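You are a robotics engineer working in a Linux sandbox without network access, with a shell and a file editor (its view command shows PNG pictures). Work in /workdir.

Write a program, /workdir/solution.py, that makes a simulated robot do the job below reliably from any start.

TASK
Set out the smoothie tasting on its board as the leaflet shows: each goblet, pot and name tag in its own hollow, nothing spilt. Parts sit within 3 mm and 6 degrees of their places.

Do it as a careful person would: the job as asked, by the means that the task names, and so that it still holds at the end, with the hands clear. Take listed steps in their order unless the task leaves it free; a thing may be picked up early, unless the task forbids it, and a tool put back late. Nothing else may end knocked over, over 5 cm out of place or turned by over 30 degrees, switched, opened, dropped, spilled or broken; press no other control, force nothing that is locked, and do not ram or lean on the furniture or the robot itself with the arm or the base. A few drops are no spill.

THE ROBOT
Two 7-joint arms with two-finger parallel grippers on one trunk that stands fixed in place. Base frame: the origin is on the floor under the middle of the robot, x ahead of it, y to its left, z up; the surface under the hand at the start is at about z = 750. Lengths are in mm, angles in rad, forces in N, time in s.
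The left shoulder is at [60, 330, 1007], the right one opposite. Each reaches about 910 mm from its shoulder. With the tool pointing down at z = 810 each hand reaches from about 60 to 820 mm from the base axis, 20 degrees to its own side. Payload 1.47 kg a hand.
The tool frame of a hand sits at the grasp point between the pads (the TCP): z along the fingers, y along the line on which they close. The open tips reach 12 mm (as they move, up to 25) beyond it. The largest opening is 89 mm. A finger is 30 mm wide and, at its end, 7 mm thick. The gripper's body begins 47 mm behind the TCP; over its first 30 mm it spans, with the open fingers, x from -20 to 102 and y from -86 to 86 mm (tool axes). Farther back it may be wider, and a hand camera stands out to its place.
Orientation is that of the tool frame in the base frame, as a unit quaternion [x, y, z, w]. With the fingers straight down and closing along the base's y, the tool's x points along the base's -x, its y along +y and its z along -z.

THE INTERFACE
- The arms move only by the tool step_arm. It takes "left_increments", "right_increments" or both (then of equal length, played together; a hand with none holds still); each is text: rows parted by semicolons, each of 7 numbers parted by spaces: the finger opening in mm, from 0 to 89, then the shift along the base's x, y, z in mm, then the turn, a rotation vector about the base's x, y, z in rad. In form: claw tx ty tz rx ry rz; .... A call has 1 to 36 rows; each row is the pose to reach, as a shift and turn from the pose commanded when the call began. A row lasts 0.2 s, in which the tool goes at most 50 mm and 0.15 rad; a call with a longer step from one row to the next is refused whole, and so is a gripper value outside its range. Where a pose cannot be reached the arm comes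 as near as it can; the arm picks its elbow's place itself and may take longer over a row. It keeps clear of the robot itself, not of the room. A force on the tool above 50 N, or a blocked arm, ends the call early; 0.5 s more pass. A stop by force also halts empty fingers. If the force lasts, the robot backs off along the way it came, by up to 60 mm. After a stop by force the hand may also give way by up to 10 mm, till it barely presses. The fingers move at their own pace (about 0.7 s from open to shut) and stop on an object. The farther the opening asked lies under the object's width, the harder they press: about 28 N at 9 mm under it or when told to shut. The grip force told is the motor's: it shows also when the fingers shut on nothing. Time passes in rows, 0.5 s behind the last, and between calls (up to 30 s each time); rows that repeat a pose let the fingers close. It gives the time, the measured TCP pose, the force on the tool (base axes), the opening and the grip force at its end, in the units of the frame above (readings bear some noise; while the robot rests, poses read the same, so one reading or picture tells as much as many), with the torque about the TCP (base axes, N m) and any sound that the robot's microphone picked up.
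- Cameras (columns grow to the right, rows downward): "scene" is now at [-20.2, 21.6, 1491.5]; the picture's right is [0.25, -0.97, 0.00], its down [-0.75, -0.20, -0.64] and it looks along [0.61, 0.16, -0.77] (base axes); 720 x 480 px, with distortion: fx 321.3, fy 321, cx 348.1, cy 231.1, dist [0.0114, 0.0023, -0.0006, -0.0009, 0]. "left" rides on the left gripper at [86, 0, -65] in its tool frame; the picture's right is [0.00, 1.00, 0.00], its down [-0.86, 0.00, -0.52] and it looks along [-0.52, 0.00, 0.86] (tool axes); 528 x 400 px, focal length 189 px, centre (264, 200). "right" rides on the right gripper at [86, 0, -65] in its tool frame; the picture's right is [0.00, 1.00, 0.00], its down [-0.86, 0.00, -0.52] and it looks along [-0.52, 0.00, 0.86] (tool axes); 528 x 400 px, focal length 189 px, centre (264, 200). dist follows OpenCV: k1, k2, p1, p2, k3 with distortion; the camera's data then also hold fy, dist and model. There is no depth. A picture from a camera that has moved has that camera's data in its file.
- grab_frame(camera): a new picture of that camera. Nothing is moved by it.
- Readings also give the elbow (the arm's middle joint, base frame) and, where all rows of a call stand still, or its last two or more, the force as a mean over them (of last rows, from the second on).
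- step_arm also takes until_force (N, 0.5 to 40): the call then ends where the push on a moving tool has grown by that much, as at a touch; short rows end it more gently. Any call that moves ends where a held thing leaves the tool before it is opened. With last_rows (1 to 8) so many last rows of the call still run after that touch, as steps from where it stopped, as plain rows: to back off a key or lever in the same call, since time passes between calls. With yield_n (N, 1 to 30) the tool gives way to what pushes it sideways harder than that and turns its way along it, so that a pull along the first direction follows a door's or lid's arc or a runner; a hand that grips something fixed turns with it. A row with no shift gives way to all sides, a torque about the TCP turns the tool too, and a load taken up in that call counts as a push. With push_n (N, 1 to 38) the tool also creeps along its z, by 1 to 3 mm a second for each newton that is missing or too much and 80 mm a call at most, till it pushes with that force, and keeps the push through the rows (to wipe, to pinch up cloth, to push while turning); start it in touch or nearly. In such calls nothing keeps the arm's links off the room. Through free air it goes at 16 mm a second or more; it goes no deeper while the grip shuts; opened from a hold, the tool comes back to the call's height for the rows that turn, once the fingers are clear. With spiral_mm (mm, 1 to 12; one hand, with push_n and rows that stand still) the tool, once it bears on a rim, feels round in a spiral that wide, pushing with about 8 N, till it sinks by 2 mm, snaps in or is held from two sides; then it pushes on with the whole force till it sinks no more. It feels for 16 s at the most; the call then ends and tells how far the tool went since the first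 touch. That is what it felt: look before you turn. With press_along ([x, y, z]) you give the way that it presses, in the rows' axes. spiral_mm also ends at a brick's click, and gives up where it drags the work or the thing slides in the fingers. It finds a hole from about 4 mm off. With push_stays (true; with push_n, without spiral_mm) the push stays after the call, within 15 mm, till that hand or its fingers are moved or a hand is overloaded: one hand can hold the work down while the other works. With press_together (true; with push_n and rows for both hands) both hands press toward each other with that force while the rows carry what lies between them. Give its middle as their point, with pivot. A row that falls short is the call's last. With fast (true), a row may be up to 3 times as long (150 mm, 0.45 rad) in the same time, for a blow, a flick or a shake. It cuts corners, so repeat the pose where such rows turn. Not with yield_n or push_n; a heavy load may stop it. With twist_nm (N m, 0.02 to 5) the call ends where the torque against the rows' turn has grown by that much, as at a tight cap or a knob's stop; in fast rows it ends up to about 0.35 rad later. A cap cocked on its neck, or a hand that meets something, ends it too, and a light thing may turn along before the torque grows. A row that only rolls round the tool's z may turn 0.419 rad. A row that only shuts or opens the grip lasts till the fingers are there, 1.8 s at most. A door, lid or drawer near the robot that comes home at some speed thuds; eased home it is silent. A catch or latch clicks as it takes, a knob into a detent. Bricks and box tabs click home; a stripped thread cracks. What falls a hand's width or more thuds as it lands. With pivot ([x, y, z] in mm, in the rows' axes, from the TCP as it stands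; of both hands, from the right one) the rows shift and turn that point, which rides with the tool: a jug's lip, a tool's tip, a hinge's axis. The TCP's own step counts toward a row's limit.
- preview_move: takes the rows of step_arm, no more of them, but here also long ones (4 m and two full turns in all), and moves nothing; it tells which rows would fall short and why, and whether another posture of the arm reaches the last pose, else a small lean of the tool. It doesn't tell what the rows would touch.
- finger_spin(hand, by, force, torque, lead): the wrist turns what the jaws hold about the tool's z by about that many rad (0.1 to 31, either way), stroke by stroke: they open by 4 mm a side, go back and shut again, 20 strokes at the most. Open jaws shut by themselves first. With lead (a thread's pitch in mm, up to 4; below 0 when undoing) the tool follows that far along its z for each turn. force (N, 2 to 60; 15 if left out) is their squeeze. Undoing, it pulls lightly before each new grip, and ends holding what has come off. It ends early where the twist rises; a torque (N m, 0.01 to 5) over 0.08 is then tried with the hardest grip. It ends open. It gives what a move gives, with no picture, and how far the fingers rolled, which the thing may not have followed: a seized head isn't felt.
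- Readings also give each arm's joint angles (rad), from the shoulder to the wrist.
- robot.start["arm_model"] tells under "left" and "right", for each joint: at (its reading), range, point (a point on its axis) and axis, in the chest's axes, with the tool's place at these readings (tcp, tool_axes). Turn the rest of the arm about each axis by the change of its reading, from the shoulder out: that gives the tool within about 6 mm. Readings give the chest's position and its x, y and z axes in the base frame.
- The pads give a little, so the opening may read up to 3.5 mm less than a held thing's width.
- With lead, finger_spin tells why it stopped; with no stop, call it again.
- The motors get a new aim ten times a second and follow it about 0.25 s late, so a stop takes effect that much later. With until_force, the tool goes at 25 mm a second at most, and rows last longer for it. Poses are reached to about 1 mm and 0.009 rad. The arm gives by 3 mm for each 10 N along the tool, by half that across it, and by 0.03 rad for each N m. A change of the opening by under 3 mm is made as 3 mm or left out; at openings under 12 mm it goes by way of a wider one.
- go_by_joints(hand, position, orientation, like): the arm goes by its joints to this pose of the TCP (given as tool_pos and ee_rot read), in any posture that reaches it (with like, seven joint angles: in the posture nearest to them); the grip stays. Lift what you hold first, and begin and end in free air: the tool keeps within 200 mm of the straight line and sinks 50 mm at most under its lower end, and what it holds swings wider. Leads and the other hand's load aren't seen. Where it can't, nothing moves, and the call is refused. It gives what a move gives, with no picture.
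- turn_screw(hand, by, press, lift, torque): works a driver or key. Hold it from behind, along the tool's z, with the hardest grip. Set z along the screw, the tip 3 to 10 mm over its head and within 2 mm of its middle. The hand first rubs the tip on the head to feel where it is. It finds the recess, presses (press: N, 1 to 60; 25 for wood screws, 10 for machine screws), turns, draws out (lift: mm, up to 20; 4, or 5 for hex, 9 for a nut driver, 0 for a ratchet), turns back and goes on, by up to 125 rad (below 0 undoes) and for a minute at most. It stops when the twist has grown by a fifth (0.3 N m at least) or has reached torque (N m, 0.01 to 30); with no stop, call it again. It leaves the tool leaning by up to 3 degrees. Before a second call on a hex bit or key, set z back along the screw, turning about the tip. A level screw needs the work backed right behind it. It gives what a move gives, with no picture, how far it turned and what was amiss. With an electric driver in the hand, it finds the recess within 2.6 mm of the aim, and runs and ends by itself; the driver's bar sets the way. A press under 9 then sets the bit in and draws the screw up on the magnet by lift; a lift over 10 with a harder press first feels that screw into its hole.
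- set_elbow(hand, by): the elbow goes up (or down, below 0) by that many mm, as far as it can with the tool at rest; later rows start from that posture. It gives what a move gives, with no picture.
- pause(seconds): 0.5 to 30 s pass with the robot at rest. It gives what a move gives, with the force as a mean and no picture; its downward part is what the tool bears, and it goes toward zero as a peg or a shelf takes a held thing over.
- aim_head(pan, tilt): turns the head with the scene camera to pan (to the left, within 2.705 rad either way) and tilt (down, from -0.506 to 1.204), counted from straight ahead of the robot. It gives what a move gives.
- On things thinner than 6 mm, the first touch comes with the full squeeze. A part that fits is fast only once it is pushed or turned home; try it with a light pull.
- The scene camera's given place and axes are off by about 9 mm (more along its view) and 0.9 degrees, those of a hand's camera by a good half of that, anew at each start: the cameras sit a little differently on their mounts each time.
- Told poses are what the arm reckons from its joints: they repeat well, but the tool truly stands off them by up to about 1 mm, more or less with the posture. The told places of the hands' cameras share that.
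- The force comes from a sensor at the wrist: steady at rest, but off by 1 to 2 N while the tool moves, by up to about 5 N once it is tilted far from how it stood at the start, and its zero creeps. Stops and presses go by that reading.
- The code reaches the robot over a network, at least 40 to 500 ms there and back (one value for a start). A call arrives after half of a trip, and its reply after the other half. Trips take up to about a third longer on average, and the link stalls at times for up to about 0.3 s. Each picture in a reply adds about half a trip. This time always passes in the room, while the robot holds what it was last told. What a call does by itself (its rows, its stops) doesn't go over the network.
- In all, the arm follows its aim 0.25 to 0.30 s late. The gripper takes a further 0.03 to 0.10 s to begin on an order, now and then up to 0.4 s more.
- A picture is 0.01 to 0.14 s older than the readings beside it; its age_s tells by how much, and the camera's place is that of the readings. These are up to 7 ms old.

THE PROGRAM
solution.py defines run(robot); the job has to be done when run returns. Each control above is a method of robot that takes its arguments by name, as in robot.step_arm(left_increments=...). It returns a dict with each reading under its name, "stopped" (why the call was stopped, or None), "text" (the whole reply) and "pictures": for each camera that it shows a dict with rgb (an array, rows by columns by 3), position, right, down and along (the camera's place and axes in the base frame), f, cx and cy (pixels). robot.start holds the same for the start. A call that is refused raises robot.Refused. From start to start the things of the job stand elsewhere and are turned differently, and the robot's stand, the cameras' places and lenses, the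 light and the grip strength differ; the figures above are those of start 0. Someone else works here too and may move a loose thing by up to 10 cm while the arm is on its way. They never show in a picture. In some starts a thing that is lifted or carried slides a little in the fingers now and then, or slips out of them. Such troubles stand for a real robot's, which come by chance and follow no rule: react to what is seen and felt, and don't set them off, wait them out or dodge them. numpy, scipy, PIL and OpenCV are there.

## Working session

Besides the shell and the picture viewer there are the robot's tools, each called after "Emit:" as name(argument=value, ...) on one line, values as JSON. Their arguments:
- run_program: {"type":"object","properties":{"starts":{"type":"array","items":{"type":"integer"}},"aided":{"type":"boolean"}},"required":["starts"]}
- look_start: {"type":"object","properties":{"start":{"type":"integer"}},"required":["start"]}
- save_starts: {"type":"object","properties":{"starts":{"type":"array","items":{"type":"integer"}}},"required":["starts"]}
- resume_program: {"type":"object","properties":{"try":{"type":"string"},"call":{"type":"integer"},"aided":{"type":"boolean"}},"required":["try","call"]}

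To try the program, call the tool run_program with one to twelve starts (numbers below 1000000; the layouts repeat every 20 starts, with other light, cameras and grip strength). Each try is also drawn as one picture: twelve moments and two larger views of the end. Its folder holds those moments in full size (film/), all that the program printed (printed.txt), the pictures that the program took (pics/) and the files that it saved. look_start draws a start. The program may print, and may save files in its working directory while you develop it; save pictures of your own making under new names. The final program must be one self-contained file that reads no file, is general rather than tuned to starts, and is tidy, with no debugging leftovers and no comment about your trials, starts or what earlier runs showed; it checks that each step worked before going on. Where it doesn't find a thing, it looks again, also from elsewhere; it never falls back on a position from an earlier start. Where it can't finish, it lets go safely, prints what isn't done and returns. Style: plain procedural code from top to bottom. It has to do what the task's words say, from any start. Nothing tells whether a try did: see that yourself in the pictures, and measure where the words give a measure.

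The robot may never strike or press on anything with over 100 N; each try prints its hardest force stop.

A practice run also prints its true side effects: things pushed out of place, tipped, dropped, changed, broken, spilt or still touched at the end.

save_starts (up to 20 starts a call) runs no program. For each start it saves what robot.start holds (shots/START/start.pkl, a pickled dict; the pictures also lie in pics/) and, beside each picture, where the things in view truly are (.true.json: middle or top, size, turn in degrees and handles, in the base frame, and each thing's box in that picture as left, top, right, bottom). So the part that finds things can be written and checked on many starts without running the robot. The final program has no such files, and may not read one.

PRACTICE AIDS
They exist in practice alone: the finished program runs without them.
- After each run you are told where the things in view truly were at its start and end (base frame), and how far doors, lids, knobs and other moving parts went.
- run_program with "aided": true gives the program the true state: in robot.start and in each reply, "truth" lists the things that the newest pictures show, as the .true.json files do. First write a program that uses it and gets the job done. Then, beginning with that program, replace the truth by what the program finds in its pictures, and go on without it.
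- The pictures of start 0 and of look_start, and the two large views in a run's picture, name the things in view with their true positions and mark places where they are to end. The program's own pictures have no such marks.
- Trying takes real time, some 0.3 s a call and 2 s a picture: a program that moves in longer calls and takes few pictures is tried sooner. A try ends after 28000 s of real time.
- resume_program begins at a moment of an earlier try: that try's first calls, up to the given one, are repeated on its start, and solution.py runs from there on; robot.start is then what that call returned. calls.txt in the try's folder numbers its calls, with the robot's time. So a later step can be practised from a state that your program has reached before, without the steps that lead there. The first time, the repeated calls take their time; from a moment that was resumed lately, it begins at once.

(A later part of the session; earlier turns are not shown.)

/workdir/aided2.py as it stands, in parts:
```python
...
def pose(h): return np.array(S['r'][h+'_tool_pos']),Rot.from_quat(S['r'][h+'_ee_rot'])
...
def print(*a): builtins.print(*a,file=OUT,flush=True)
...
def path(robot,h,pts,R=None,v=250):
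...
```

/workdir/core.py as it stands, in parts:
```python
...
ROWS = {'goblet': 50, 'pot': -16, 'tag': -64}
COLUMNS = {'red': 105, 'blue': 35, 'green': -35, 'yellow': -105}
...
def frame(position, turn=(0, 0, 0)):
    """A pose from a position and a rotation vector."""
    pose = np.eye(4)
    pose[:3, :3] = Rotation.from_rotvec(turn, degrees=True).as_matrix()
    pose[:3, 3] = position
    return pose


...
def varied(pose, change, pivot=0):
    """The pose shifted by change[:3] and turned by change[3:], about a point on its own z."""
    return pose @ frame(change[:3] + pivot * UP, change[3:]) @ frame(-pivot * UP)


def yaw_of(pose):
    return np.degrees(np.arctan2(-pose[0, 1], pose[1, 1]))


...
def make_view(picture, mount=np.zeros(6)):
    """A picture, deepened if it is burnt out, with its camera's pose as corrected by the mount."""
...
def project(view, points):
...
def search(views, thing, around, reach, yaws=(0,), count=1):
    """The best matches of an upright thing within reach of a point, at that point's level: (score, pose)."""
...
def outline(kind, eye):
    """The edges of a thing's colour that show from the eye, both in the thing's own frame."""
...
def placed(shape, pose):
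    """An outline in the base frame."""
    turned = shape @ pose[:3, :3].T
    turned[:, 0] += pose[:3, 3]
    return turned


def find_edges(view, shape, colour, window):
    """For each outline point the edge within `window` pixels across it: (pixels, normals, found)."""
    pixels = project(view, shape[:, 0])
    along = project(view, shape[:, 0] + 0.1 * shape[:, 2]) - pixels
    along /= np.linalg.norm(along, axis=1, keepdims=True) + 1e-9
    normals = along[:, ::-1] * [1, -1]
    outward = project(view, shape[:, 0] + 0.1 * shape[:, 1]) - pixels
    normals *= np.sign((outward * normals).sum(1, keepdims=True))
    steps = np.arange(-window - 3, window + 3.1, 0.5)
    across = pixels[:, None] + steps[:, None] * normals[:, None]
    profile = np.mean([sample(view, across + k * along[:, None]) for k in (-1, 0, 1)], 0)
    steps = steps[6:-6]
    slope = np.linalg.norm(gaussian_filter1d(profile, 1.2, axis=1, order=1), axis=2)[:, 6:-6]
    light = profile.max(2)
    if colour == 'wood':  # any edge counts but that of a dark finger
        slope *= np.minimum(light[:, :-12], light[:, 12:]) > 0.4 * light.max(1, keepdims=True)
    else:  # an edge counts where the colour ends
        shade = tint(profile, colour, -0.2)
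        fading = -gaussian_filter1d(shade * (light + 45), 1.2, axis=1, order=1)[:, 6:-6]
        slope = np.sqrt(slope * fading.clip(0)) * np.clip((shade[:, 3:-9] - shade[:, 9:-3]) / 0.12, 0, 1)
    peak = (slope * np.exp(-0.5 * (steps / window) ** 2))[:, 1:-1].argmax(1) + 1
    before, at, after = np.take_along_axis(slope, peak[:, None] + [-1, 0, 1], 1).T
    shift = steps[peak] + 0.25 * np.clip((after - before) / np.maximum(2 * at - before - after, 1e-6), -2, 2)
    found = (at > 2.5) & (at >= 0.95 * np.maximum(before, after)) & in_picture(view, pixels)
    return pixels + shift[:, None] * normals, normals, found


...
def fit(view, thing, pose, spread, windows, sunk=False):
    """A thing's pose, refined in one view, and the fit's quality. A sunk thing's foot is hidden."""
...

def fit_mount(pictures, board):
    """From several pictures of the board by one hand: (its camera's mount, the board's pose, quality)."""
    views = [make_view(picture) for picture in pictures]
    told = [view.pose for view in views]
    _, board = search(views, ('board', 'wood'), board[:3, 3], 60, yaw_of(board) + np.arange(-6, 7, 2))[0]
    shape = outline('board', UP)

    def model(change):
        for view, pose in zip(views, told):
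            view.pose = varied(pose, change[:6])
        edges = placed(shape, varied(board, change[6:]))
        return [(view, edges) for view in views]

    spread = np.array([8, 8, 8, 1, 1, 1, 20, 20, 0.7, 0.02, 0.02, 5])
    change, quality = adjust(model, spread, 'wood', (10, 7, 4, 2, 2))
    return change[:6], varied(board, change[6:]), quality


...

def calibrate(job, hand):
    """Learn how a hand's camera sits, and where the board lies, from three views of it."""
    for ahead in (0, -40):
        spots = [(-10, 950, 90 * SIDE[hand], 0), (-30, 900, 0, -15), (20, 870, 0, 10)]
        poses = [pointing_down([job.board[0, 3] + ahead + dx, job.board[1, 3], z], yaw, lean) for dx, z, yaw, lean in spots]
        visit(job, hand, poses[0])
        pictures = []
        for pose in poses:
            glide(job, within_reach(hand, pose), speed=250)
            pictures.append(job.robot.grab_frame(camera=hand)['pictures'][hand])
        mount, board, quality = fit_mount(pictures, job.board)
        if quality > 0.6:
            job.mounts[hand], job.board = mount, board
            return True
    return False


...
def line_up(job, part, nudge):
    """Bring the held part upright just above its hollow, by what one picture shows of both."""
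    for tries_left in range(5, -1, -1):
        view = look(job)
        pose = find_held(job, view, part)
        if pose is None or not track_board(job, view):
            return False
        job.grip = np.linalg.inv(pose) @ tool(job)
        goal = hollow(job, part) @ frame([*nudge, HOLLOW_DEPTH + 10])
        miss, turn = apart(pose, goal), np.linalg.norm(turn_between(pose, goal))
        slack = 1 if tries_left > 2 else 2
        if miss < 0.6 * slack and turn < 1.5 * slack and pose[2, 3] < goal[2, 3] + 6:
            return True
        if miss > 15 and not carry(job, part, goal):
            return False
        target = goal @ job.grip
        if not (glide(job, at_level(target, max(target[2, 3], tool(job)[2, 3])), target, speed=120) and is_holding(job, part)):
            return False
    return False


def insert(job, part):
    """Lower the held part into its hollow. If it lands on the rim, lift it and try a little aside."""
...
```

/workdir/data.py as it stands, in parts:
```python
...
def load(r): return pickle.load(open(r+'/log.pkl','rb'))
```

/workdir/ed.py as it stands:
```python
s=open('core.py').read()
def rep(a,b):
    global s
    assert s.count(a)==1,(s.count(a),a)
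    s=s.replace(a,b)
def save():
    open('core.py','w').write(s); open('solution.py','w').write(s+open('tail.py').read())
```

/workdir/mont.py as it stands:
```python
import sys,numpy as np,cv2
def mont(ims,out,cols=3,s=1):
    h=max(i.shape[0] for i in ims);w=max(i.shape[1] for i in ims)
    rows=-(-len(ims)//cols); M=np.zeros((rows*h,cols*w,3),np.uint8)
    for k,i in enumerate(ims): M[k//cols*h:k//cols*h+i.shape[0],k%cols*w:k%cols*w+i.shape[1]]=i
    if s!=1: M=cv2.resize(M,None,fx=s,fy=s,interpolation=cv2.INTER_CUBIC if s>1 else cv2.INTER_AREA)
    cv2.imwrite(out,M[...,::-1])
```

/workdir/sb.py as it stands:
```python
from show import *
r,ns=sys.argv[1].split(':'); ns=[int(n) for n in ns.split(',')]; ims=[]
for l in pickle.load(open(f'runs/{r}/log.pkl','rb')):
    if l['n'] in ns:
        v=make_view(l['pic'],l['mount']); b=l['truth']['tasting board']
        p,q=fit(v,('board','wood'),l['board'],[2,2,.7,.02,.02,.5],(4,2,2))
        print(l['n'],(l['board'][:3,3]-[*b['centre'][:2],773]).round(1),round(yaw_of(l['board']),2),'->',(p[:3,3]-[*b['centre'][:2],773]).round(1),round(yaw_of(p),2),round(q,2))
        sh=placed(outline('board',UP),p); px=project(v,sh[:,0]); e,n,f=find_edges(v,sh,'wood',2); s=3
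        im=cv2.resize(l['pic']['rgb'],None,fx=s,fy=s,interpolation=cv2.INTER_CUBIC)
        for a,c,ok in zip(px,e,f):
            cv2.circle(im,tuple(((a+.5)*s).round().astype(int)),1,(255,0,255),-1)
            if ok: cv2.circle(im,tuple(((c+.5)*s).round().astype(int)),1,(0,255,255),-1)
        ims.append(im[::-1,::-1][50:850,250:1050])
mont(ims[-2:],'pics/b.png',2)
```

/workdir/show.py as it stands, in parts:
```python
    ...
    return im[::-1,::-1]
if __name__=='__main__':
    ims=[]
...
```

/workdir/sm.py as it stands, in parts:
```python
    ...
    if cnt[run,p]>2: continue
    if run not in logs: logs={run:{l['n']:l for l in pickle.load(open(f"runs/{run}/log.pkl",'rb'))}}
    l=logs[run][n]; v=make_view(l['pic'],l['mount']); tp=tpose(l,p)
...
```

```bash
cd /workdir; python3 sb.py 014_start157:104,106,108,110,112,114; cp core.py core_v2.py; sed 's/> 0.4 \* light.max/> 0.22 * light.max/' core.py > /tmp/c.py; cp /tmp/c.py core.py; python3 sb.py 014_start157:104,106,108,110,112,114; cp core_v2.py core.py
```

```text
104 [-0.7 -0.2  1.4] -0.05 -> [-0.4 -1.2  1.8] -0.12 0.62
106 [-0.4 -1.2  1.8] -0.12 -> [-0.5  1.1  1.2] -0.03 0.53
108 [-0.5  1.1  1.2] -0.03 -> [-0.7 -0.1  1.4] 0.03 0.58
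110 [-0.7 -0.1  1.4] 0.03 -> [-1.   1.4  1.2] 0.06 0.59
112 [-1.   1.4  1.2] 0.06 -> [-0.8 -0.2  1.1] 0.03 0.59
114 [-0.8 -0.2  1.1] 0.03 -> [-0.9  1.4  1.1] 0.04 0.58
104 [-0.7 -0.2  1.4] -0.05 -> [-0.6 -0.8  1.7] -0.04 0.62
106 [-0.4 -1.2  1.8] -0.12 -> [-0.3 -0.3  1.3] -0.12 0.63
108 [-0.5  1.1  1.2] -0.03 -> [-0.6 -0.1  1.4] 0.02 0.61
110 [-0.7 -0.1  1.4] 0.03 -> [-0.8 -0.3  1.3] -0.02 0.62
112 [-1.   1.4  1.2] 0.06 -> [-0.8 -0.2  1.1] 0.0 0.66
114 [-0.8 -0.2  1.1] 0.03 -> [-0.7 -0.2  1.2] -0.01 0.63
```

View /workdir/pics/b.png

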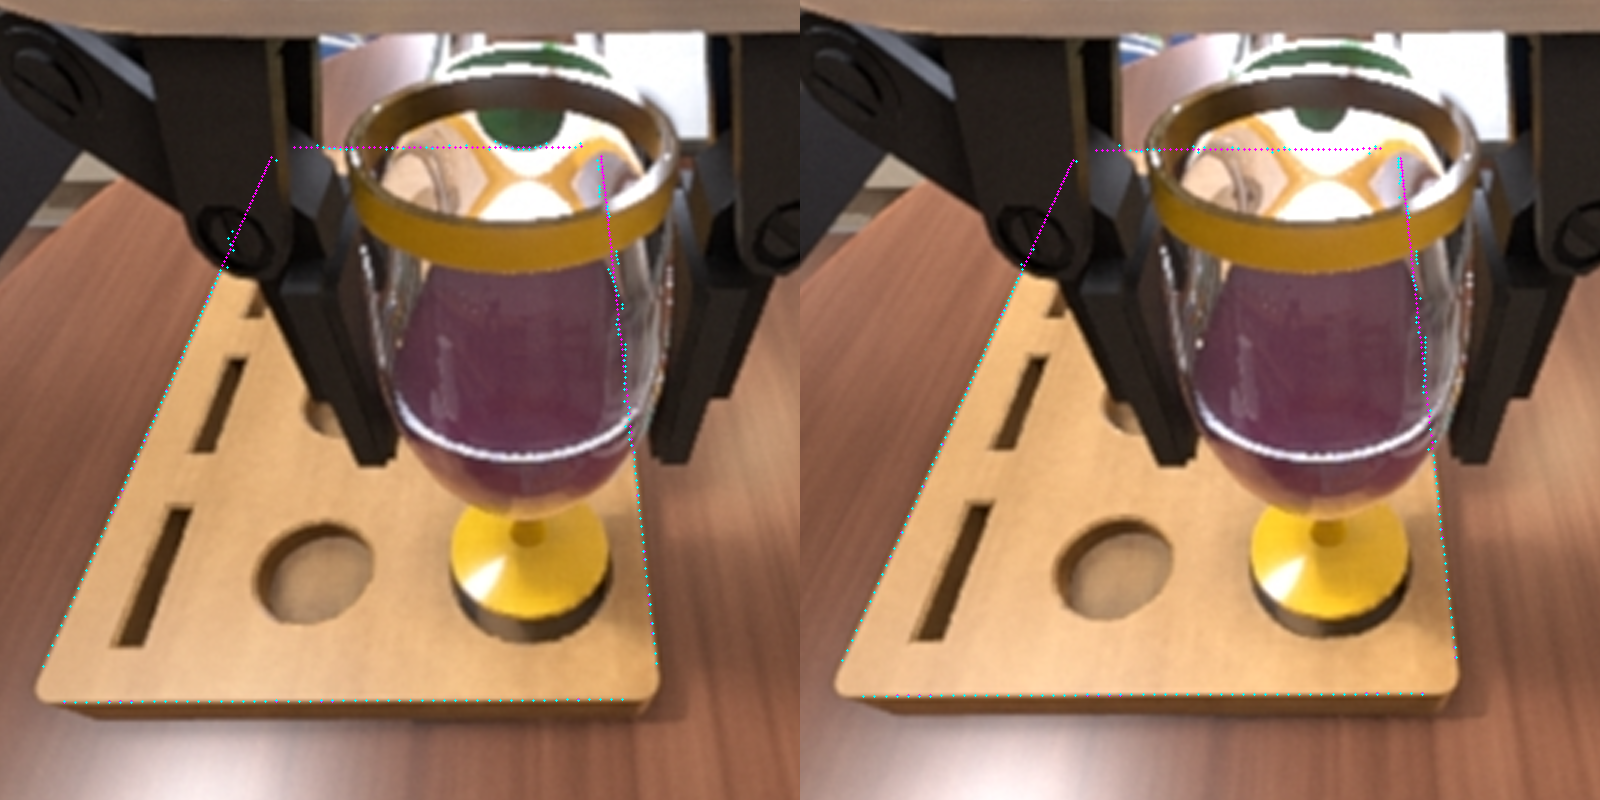

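```bash
cd /workdir; cat > gate.py <<'E'
import pickle,sys,glob,numpy as np,types
from multiprocessing import Pool
src=open('core_v2.py').read()
G=[0.4,0.28,0.2]
M=[]
for g in G:
    m=types.ModuleType('m'); exec(src.replace('> 0.4 * light.max','> %g * light.max'%g),m.__dict__); M.append(m)
from show import toolof
def one(f):
    L=pickle.load(open(f,'rb')); run=f.split('/')[1]; cal=[]; tr=[]
    for hand in ('left','right'):
        C=[l for l in L if l['stack'][-1:]==['calibrate'] and l['hand']==hand][:3]
        b=C[-1]['truth']['tasting board']; r=[]
        for m in M:
            mo,bo,q=m.fit_mount([l['pic'] for l in C],C[0]['board']); r.append([*(bo[:3,3]-[*b['centre'][:2],773]),q,*mo])
        cal.append(r)
    for l in L:
        if l['stack'][-1:]!=['line_up'] or l['part'][0]!='goblet' and l['n']%3: continue
        b=l['truth']['tasting board']; r=[]
        for m in M:
            v=m.make_view(l['pic'],l['mount']); p,q=m.fit(v,('board','wood'),l['board'],[2,2,.7,.02,.02,.5],(4,2,2))
            tb=m.frame([*b['centre'][:2],773],(b['yaw']+90)*m.UP); h=[m.ROWS[l['part'][0]],m.COLUMNS[l['part'][1]],0,1]
            r.append([*(p@h-tb@h)[:3],q])
        tr.append((run,l['n'],l['part'],r))
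    return run,cal,tr
if __name__=='__main__':
    fs=sorted(glob.glob('runs/013*/log.pkl')+glob.glob('runs/014*/log.pkl'))
    with Pool(2) as p: R=p.map(one,fs,1)
    C=np.array([c for r in R for c in r[1]])
    for i,g in enumerate(G):
        print(g,'cal rms',np.sqrt((C[:,i,:3]**2).mean(0)).round(2),'max',abs(C[:,i,:3]).max(0).round(2),'q',C[:,i,3].min().round(2),C[:,i,3].mean().round(2),'dmount',abs(C[:,i,4:]-C[:,0,4:]).max(0).round(2))
        for k in('goblet','pot','tag'):
            T=np.array([t[3] for r in R for t in r[2] if t[2][0]==k])
            print('  ',k,len(T),'mean',T[:,i,:3].mean(0).round(2),'sd',T[:,i,:3].std(0).round(2),'max',abs(T[:,i,:3]).max(0).round(2),'q',np.percentile(T[:,i,3],[0,5,50]).round(2))
E
time python3 gate.py
```

```text
0.4 cal rms [0.76 0.64 0.8 ] max [2.26 1.53 2.4 ] q 0.78 0.92 dmount [0. 0. 0. 0. 0. 0.]
   goblet 259 mean [ 0.07 -0.02  0.63] sd [0.62 4.4  0.59] max [ 1.79 69.83  1.92] q [0.39 0.55 0.74]
   pot 96 mean [ 0.02 -0.05 -0.17] sd [0.87 0.8  0.79] max [2.93 1.95 2.4 ] q [0.57 0.63 0.71]
   tag 83 mean [-0.31 -0.03  0.13] sd [0.87 0.75 0.81] max [2.8  1.85 2.29] q [0.59 0.65 0.72]
0.28 cal rms [1.77 1.87 0.81] max [7.77 8.59 2.4 ] q 0.68 0.94 dmount [8.6  4.26 3.46 1.   0.13 0.3 ]
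   goblet 259 mean [ 0.07 -0.06  0.62] sd [0.62 4.3  0.59] max [ 1.81 68.38  1.92] q [0.43 0.62 0.76]
   pot 96 mean [ 0.02 -0.04 -0.14] sd [0.87 0.8  0.83] max [2.93 2.27 2.38] q [0.61 0.66 0.73]
   tag 83 mean [-0.32 -0.03  0.13] sd [0.87 0.75 0.82] max [2.79 1.72 2.34] q [0.6  0.69 0.75]
0.2 cal rms [1.77 1.87 0.81] max [7.75 8.55 2.4 ] q 0.68 0.94 dmount [8.58 4.25 3.43 1.   0.12 0.31]
   goblet 259 mean [ 0.07 -0.06  0.63] sd [0.62 4.25 0.59] max [ 1.81 67.66  1.92] q [0.42 0.62 0.76]
   pot 96 mean [-0.    0.01 -0.01] sd [0.87 0.74 0.81] max [2.93 1.69 2.4 ] q [0.62 0.69 0.75]
   tag 83 mean [-0.33 -0.03  0.16] sd [0.87 0.74 0.82] max [2.79 1.73 2.33] q [0.61 0.72 0.76]
real	0m27.290s
user	0m50.869s
sys	0m2.300s
```

```bash
cd /workdir; cat >> gate.py <<'E'
    for r in R:
        for h,c in zip('LR',r[1]):
            c=np.array(c)
            if abs(c[:,:3]).max()>2.2 or c[:,3].min()<.85: print(r[0],h,c.round(1).tolist())
        for t in r[2]:
            if abs(np.array(t[3])[:,:2]).max()>2.5: print(t[:3],np.round(t[3],2).tolist())
E
python3 gate.py | tail -n +13
```

```text
013_start11 R [[-1.0, -0.6, 0.9, 0.8, 4.4, 4.6, -1.9, -0.8, -0.1, 0.1], [-7.4, -7.9, 0.5, 0.7, -1.4, 2.3, -5.4, 0.1, -0.3, -0.2], [-7.4, -8.0, 0.5, 0.7, -1.4, 2.2, -5.3, 0.1, -0.3, -0.2]]
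013_start120 L [[0.0, -0.1, 0.1, 0.8, 1.1, 0.5, 0.8, -0.1, 0.0, 0.1], [0.0, -0.1, 0.2, 1.0, 1.0, 0.5, 0.8, -0.1, 0.0, 0.1], [0.0, -0.1, 0.2, 1.0, 1.0, 0.5, 0.8, -0.1, 0.0, 0.1]]
013_start131 R [[0.7, 0.2, 1.0, 0.9, 5.4, 9.8, -2.6, 0.4, 0.8, 0.1], [-7.8, -8.6, -1.3, 0.8, -3.2, 5.5, -3.9, 1.4, 0.8, 0.0], [-7.8, -8.6, -1.3, 0.8, -3.1, 5.5, -3.9, 1.4, 0.8, 0.0]]
('013_start131', 105, ('goblet', 'yellow')) [[0.24, -69.83, 0.13, 0.46], [0.46, -68.38, 0.2, 0.43], [0.58, -67.66, 0.4, 0.42]]
('013_start131', 109, ('goblet', 'yellow')) [[0.16, 2.9, -0.05, 0.55], [0.14, 0.47, -0.02, 0.67], [0.17, 0.39, 0.06, 0.64]]
('013_start131', 111, ('goblet', 'yellow')) [[0.16, 2.62, -0.11, 0.56], [0.18, 0.51, -0.04, 0.72], [0.18, 0.51, -0.05, 0.74]]
013_start135 R [[-2.3, 0.2, 0.6, 0.9, -0.2, 1.4, 5.7, -0.5, 1.0, -0.1], [-2.3, 0.1, 0.6, 0.9, -0.2, 1.4, 5.7, -0.5, 1.0, -0.1], [-2.3, 0.1, 0.6, 0.9, -0.2, 1.4, 5.7, -0.5, 1.0, -0.1]]
('013_start135', 195, ('pot', 'yellow')) [[-2.93, 0.06, 0.23, 0.75], [-2.93, 0.07, 0.22, 0.76], [-2.93, 0.06, 0.21, 0.76]]
('013_start135', 258, ('tag', 'green')) [[-2.64, 0.32, 0.1, 0.83], [-2.65, 0.33, 0.11, 0.83], [-2.64, 0.34, 0.1, 0.82]]
('013_start135', 285, ('tag', 'yellow')) [[-2.8, 0.4, 0.25, 0.77], [-2.79, 0.4, 0.24, 0.77], [-2.79, 0.39, 0.24, 0.77]]
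014_start144 R [[-0.7, -0.1, 0.0, 0.8, -2.3, 5.9, -2.7, -0.0, 0.4, -0.4], [-0.7, -0.2, -0.1, 0.9, -2.4, 5.9, -2.5, -0.0, 0.4, -0.4], [-0.7, -0.2, -0.1, 0.9, -2.5, 5.9, -2.5, -0.0, 0.4, -0.4]]
014_start145 R [[1.3, 1.1, 2.4, 1.0, 2.4, -1.9, -0.9, -0.3, 0.1, 0.3], [1.3, 1.1, 2.4, 1.0, 2.4, -1.9, -0.8, -0.3, 0.2, 0.3], [1.3, 1.1, 2.4, 1.0, 2.4, -1.9, -0.8, -0.3, 0.2, 0.3]]
014_start149 L [[-0.8, 0.6, 0.5, 0.8, 6.1, 0.7, -15.5, 0.1, 0.2, 0.3], [-0.7, 0.4, 0.9, 1.0, 6.5, 0.9, -15.8, 0.1, 0.1, 0.3], [-0.7, 0.4, 0.9, 1.0, 6.5, 1.0, -15.8, 0.1, 0.1, 0.3]]
014_start149 R [[-0.4, 1.5, -0.3, 0.8, 4.8, 5.5, -2.8, 0.0, -0.3, -0.2], [-0.4, 1.6, -0.4, 0.9, 4.7, 5.5, -2.8, 0.0, -0.3, -0.2], [-0.4, 1.6, -0.4, 0.9, 4.7, 5.4, -2.8, 0.0, -0.3, -0.2]]
```

```bash
cd /workdir; cat > cv_.py <<'E'
import pickle,sys,types,numpy as np,cv2
from show import mont
src=open('core_v2.py').read()
m=types.ModuleType('m'); exec(src.replace('> 0.4 * light.max','> 0.25 * light.max'),m.__dict__)
ims=[]
for run in sys.argv[1:]:
    L=pickle.load(open(f'runs/{run}/log.pkl','rb'))
    C=[l for l in L if l['stack'][-1:]==['calibrate'] and l['hand']=='right'][:3]
    mo,bo,q=m.fit_mount([l['pic'] for l in C],C[0]['board'])
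    _,b0=m.search([m.make_view(l['pic']) for l in C],('board','wood'),C[0]['board'][:3,3],60,m.yaw_of(C[0]['board'])+np.arange(-6,7,2))[0]
    print(b0[:3,3],m.yaw_of(b0),C[0]['truth']['tasting board']['centre'],bo[:3,3])
    for l in C:
        v=m.make_view(l['pic'],mo); im=l['pic']['rgb'].copy()
        for a in m.project(v,m.placed(m.outline('board',m.UP),bo)[:,0]): cv2.circle(im,tuple(a.round().astype(int)),0,(255,0,255),-1)
        for a in m.project(m.make_view(l['pic']),m.placed(m.outline('board',m.UP),b0)[:,0]): cv2.circle(im,tuple(a.round().astype(int)),0,(0,255,255),-1)
        ims.append(im)
mont(ims,'pics/b.png',3)
E
python3 cv_.py 013_start11 013_start131
```

```text
[440. 165. 773.] -0.0 [446.0, 169.0, 761.0] [438.30581657 160.78867523 773.66497184]
[440. 162. 773.] -0.0 [446.0, 169.0, 761.0] [438.16864196 160.32764864 771.73310591]
```

View /workdir/pics/b.png

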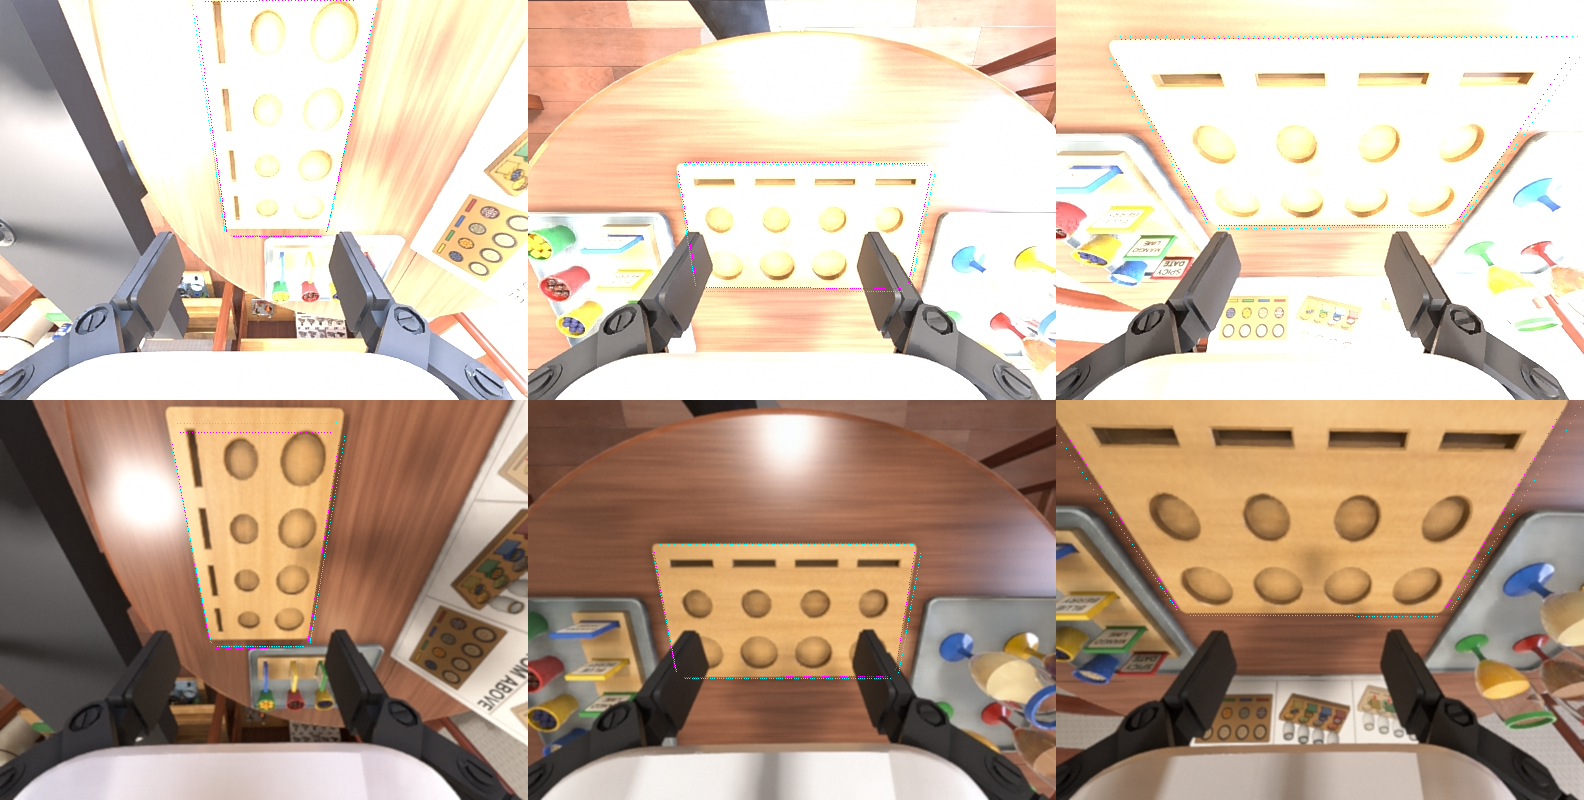

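```bash
cd /workdir; cat > /tmp/e.py <<'E'
import sys; sys.path.insert(0,'/workdir')
from ed import *
rep('> 0.4 * light.max','> 0.25 * light.max')
rep('''def fit_mount(pictures, board):
    """From several pictures of the board by one hand: (its camera's mount, the board's pose, quality)."""
    views = [make_view(picture) for picture in pictures]
    told = [view.pose for view in views]
''','''def fit_mount(pictures, mount, board):
    """Refine guesses of a camera's mount and of the board's pose by several pictures: (mount, pose, quality)."""
    views = [make_view(picture, mount) for picture in pictures]
    told = [view.pose @ np.linalg.inv(frame(mount[:3], mount[3:])) for view in views]
''')
rep('view.pose = varied(pose, change[:6])','view.pose = varied(pose, mount + change[:6])')
rep('return change[:6], varied(board, change[6:]), quality','return mount + change[:6], varied(board, change[6:]), quality')
rep('''        mount, board, quality = fit_mount(pictures, job.board)
''','''        guesses = [np.array([x, y, 0, 0, 0, 0]) for x, y in [(0, 0), *product((-7, 7), (-7, 7))]]
        mount, board, quality = max((fit_mount(pictures, guess, job.board) for guess in guesses), key=lambda f: f[2])
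''')
save()
E
python3 /tmp/e.py
cat > cs.py <<'E'
import pickle,sys,glob,numpy as np,time
from multiprocessing import Pool
from core import *
def one(f):
    L=pickle.load(open(f,'rb')); run=f.split('/')[1]; out=[]; rng=np.random.default_rng(int(run.split('start')[1]))
    for hand in ('left','right'):
        C=[l for l in L if l['stack'][-1:]==['calibrate'] and l['hand']==hand][:3]
        mo=[l['mount'] for l in L if l['hand']==hand and l['mount'] is not None][0]
        b=C[-1]['truth']['tasting board']
        for k in range(4):
            e=mo if k==0 else rng.normal(size=6)*[5,5,7,.55,.55,.4]*1.3
            pics=[]
            for l in C:
                P=make_view(l['pic'],mo).pose@np.linalg.inv(frame(e[:3],e[3:])); p=dict(l['pic']); p.update(position=P[:3,3],right=P[:3,0],down=P[:3,1],along=P[:3,2]); pics.append(p)
            r=[]; t=time.process_time()
            for x,y in [(0,0),*product((-7,7),(-7,7))]:
                m,bo,q=fit_mount(pics,np.array([x,y,0,0,0,0]),C[0]['board']); r.append((q,np.linalg.norm(bo[:2,3]-b['centre'][:2]),np.linalg.norm((m-e)[:3])))
            out.append((run,hand,k,e,np.array(r),time.process_time()-t))
    return out
if __name__=='__main__':
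    fs=sorted(glob.glob('runs/013*/log.pkl')+glob.glob('runs/014*/log.pkl'))
    with Pool(2) as p: R=sum(p.map(one,fs,1),[])
    print(len(R),'single bad',sum(r[4][0,1]>3.2 for r in R),'multi bad',sum(r[4][r[4][:,0].argmax(),1]>3.2 for r in R),'t',np.mean([r[5] for r in R]))
    print('best q',np.percentile([r[4][:,0].max() for r in R],[0,2,10,50]).round(2),'bad q',np.percentile([x[0] for r in R for x in r[4] if x[1]>3.2],[50,90,100]).round(2))
    for r in R:
        i=r[4][:,0].argmax()
        if r[4][i,1]>2.6 or r[4][i,2]>2 or r[4][i,0]<.8: print(r[:3],r[3].round(1),r[4].round(2).tolist())
E
time python3 cs.py
```

```text
176 single bad 47 multi bad 9 t 1.2300390019715906
best q [0.57 0.69 0.93 0.95] bad q [0.73 0.8  0.88]
('013_start122', 'left', 3) [  0.9  -1.1 -19.8   0.    0.9  -1.1] [[0.7, 11.52, 21.9], [0.54, 17.25, 22.83], [0.69, 11.54, 21.86], [0.7, 9.53, 25.27], [0.61, 12.77, 24.7]]
('013_start130', 'right', 3) [-10.3  -2.1  22.5   0.   -1.   -0.6] [[0.57, 7.7, 27.59], [0.57, 25.28, 27.9], [0.5, 7.04, 16.09], [0.5, 8.74, 36.08], [0.54, 20.94, 32.27]]
('013_start131', 'left', 3) [-9.  -0.3 24.   0.9 -0.4 -1.3] [[0.59, 17.02, 23.15], [0.53, 13.78, 26.13], [0.58, 12.5, 16.96], [0.58, 17.04, 23.15], [0.62, 20.93, 26.84]]
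('013_start133', 'left', 2) [ -6.4 -12.3  10.    0.8   0.   -0.3] [[0.56, 24.88, 15.29], [0.6, 0.87, 5.29], [0.53, 22.7, 20.48], [0.73, 15.87, 18.94], [0.56, 38.49, 25.02]]
('013_start133', 'left', 3) [ 7.6 18.7 14.1 -0.   0.3 -0.6] [[0.76, 14.89, 12.5], [0.67, 26.75, 24.84], [0.76, 14.93, 12.73], [0.67, 19.43, 19.05], [0.61, 11.01, 7.63]]
('013_start135', 'right', 2) [ 7.6 -7.7 14.5 -0.1 -0.6  0.3] [[0.56, 13.6, 14.85], [0.53, 11.13, 16.6], [0.55, 21.99, 24.95], [0.58, 9.82, 16.17], [0.54, 14.5, 14.41]]
('014_start145', 'left', 1) [ -9.3   1.3 -19.2  -0.5  -0.1  -0.3] [[0.62, 7.11, 23.93], [0.62, 21.0, 20.51], [0.6, 11.31, 17.44], [0.66, 18.02, 33.49], [0.72, 7.8, 30.67]]
('014_start156', 'left', 2) [ 4.  10.8 14.  -0.9 -1.   0.3] [[0.47, 12.11, 8.18], [0.47, 17.05, 12.44], [0.73, 6.44, 6.15], [0.6, 18.6, 18.36], [0.64, 10.76, 9.22]]
('014_start157', 'left', 3) [ -3.2  12.8 -20.7  -0.9  -1.3   0.3] [[0.47, 1.93, 29.26], [0.54, 22.37, 27.89], [0.67, 13.38, 24.89], [0.5, 16.12, 28.7], [0.63, 19.42, 34.43]]
real	1m51.441s
user	3m38.232s
sys	0m2.256s
```

```bash
cd /workdir; python3 - <<'E'
import glob,re,numpy as np
M=[eval(re.search(r'\[.*?\]',l).group()) for f in glob.glob('runs/0*/out.txt') for l in open(f) if '   cal ' in l and l.count('[')==2]
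M=np.array([m for m in M if len(m)==6]); print(len(M),M.mean(0).round(2),M.std(0).round(2),abs(M).max(0))
E
cat > /tmp/e.py <<'E'
import sys; sys.path.insert(0,'/workdir')
from ed import *
rep("[np.array([x, y, 0, 0, 0, 0]) for x, y in [(0, 0), *product((-7, 7), (-7, 7))]]","[np.r_[shift, 0, 0, 0] for shift in [(0, 0, 0), *product((-6, 6), (-6, 6), (-10, 10))]]")
save()
E
python3 /tmp/e.py
sed -i 's/for x,y in \[(0,0),\*product((-7,7),(-7,7))\]:/for x,y,z in [(0,0,0),*product((-6,6),(-6,6),(-10,10))]:/; s/np.array(\[x,y,0,0,0,0\])/np.array([x,y,z,0,0,0])/' cs.py; time python3 cs.py
```

```text
72 [-0.54  0.72  0.41  0.03  0.04  0.04] [3.14 3.14 6.49 0.34 0.31 0.3 ] [ 7.4  9.8 15.5  0.9  1.   0.7]
176 single bad 47 multi bad 3 t 2.0750847135227275
best q [0.73 0.84 0.94 0.95] bad q [0.64 0.8  0.88]
('013_start133', 'left', 3) [ 7.6 18.7 14.1 -0.   0.3 -0.6] [[0.76, 14.89, 12.5], [0.66, 26.81, 24.41], [0.63, 27.81, 25.51], [0.5, 12.38, 27.37], [0.77, 14.84, 12.63], [0.55, 24.98, 25.87], [0.55, 17.55, 24.24], [0.51, 20.3, 24.14], [0.79, 7.84, 6.57]]
('013_start135', 'left', 3) [-13.    2.7 -15.4   0.9  -1.8   0.6] [[0.46, 21.71, 21.97], [0.78, 20.2, 19.58], [0.54, 10.24, 34.31], [0.71, 16.69, 15.82], [0.44, 27.09, 26.42], [0.79, 24.87, 25.1], [0.52, 24.98, 37.92], [0.79, 24.81, 25.02], [0.5, 18.42, 29.68]]
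('014_start156', 'left', 2) [ 4.  10.8 14.  -0.9 -1.   0.3] [[0.47, 12.11, 8.18], [0.57, 21.56, 24.52], [0.48, 12.92, 8.78], [0.58, 23.72, 27.18], [0.73, 6.4, 6.12], [0.44, 27.23, 41.11], [0.63, 10.77, 9.26], [0.48, 13.4, 24.98], [0.63, 10.81, 9.3]]
real	3m6.328s
user	6m5.392s
sys	0m3.510s
```

```bash
cd /workdir; cat > /tmp/e.py <<'E'
import sys; sys.path.insert(0,'/workdir')
from ed import *
rep("    for tries_left in range(5, -1, -1):\n","    for slack in (1, 1, 1, 2, 2, 3, 4):\n")
rep("        slack = 1 if tries_left > 2 else 2\n","")
rep("    for ahead in (0, -40):\n","    for ahead, least in ((0, 0.8), (-40, 0.65)):\n")
rep("        if quality > 0.6:\n            job.mounts","        if quality > least:\n            job.mounts")
save()
E
python3 /tmp/e.py; diff core_v2.py core.py
```

```text
253c253
<         slope *= np.minimum(light[:, :-12], light[:, 12:]) > 0.4 * light.max(1, keepdims=True)
---
>         slope *= np.minimum(light[:, :-12], light[:, 12:]) > 0.25 * light.max(1, keepdims=True)
298,301c298,301
< def fit_mount(pictures, board):
<     """From several pictures of the board by one hand: (its camera's mount, the board's pose, quality)."""
<     views = [make_view(picture) for picture in pictures]
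<     told = [view.pose for view in views]
---
> def fit_mount(pictures, mount, board):
>     """Refine guesses of a camera's mount and of the board's pose by several pictures: (mount, pose, quality)."""
>     views = [make_view(picture, mount) for picture in pictures]
>     told = [view.pose @ np.linalg.inv(frame(mount[:3], mount[3:])) for view in views]
307c307
<             view.pose = varied(pose, change[:6])
---
>             view.pose = varied(pose, mount + change[:6])
313c313
<     return change[:6], varied(board, change[6:]), quality
---
>     return mount + change[:6], varied(board, change[6:]), quality
530c530
<     for ahead in (0, -40):
---
>     for ahead, least in ((0, 0.8), (-40, 0.65)):
538,539c538,540
<         mount, board, quality = fit_mount(pictures, job.board)
<         if quality > 0.6:
---
>         guesses = [np.r_[shift, 0, 0, 0] for shift in [(0, 0, 0), *product((-6, 6), (-6, 6), (-10, 10))]]
>         mount, board, quality = max((fit_mount(pictures, guess, job.board) for guess in guesses), key=lambda f: f[2])
>         if quality > least:
685c686
<     for tries_left in range(5, -1, -1):
---
>     for slack in (1, 1, 1, 2, 2, 3, 4):
693d693
<         slack = 1 if tries_left > 2 else 2
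```

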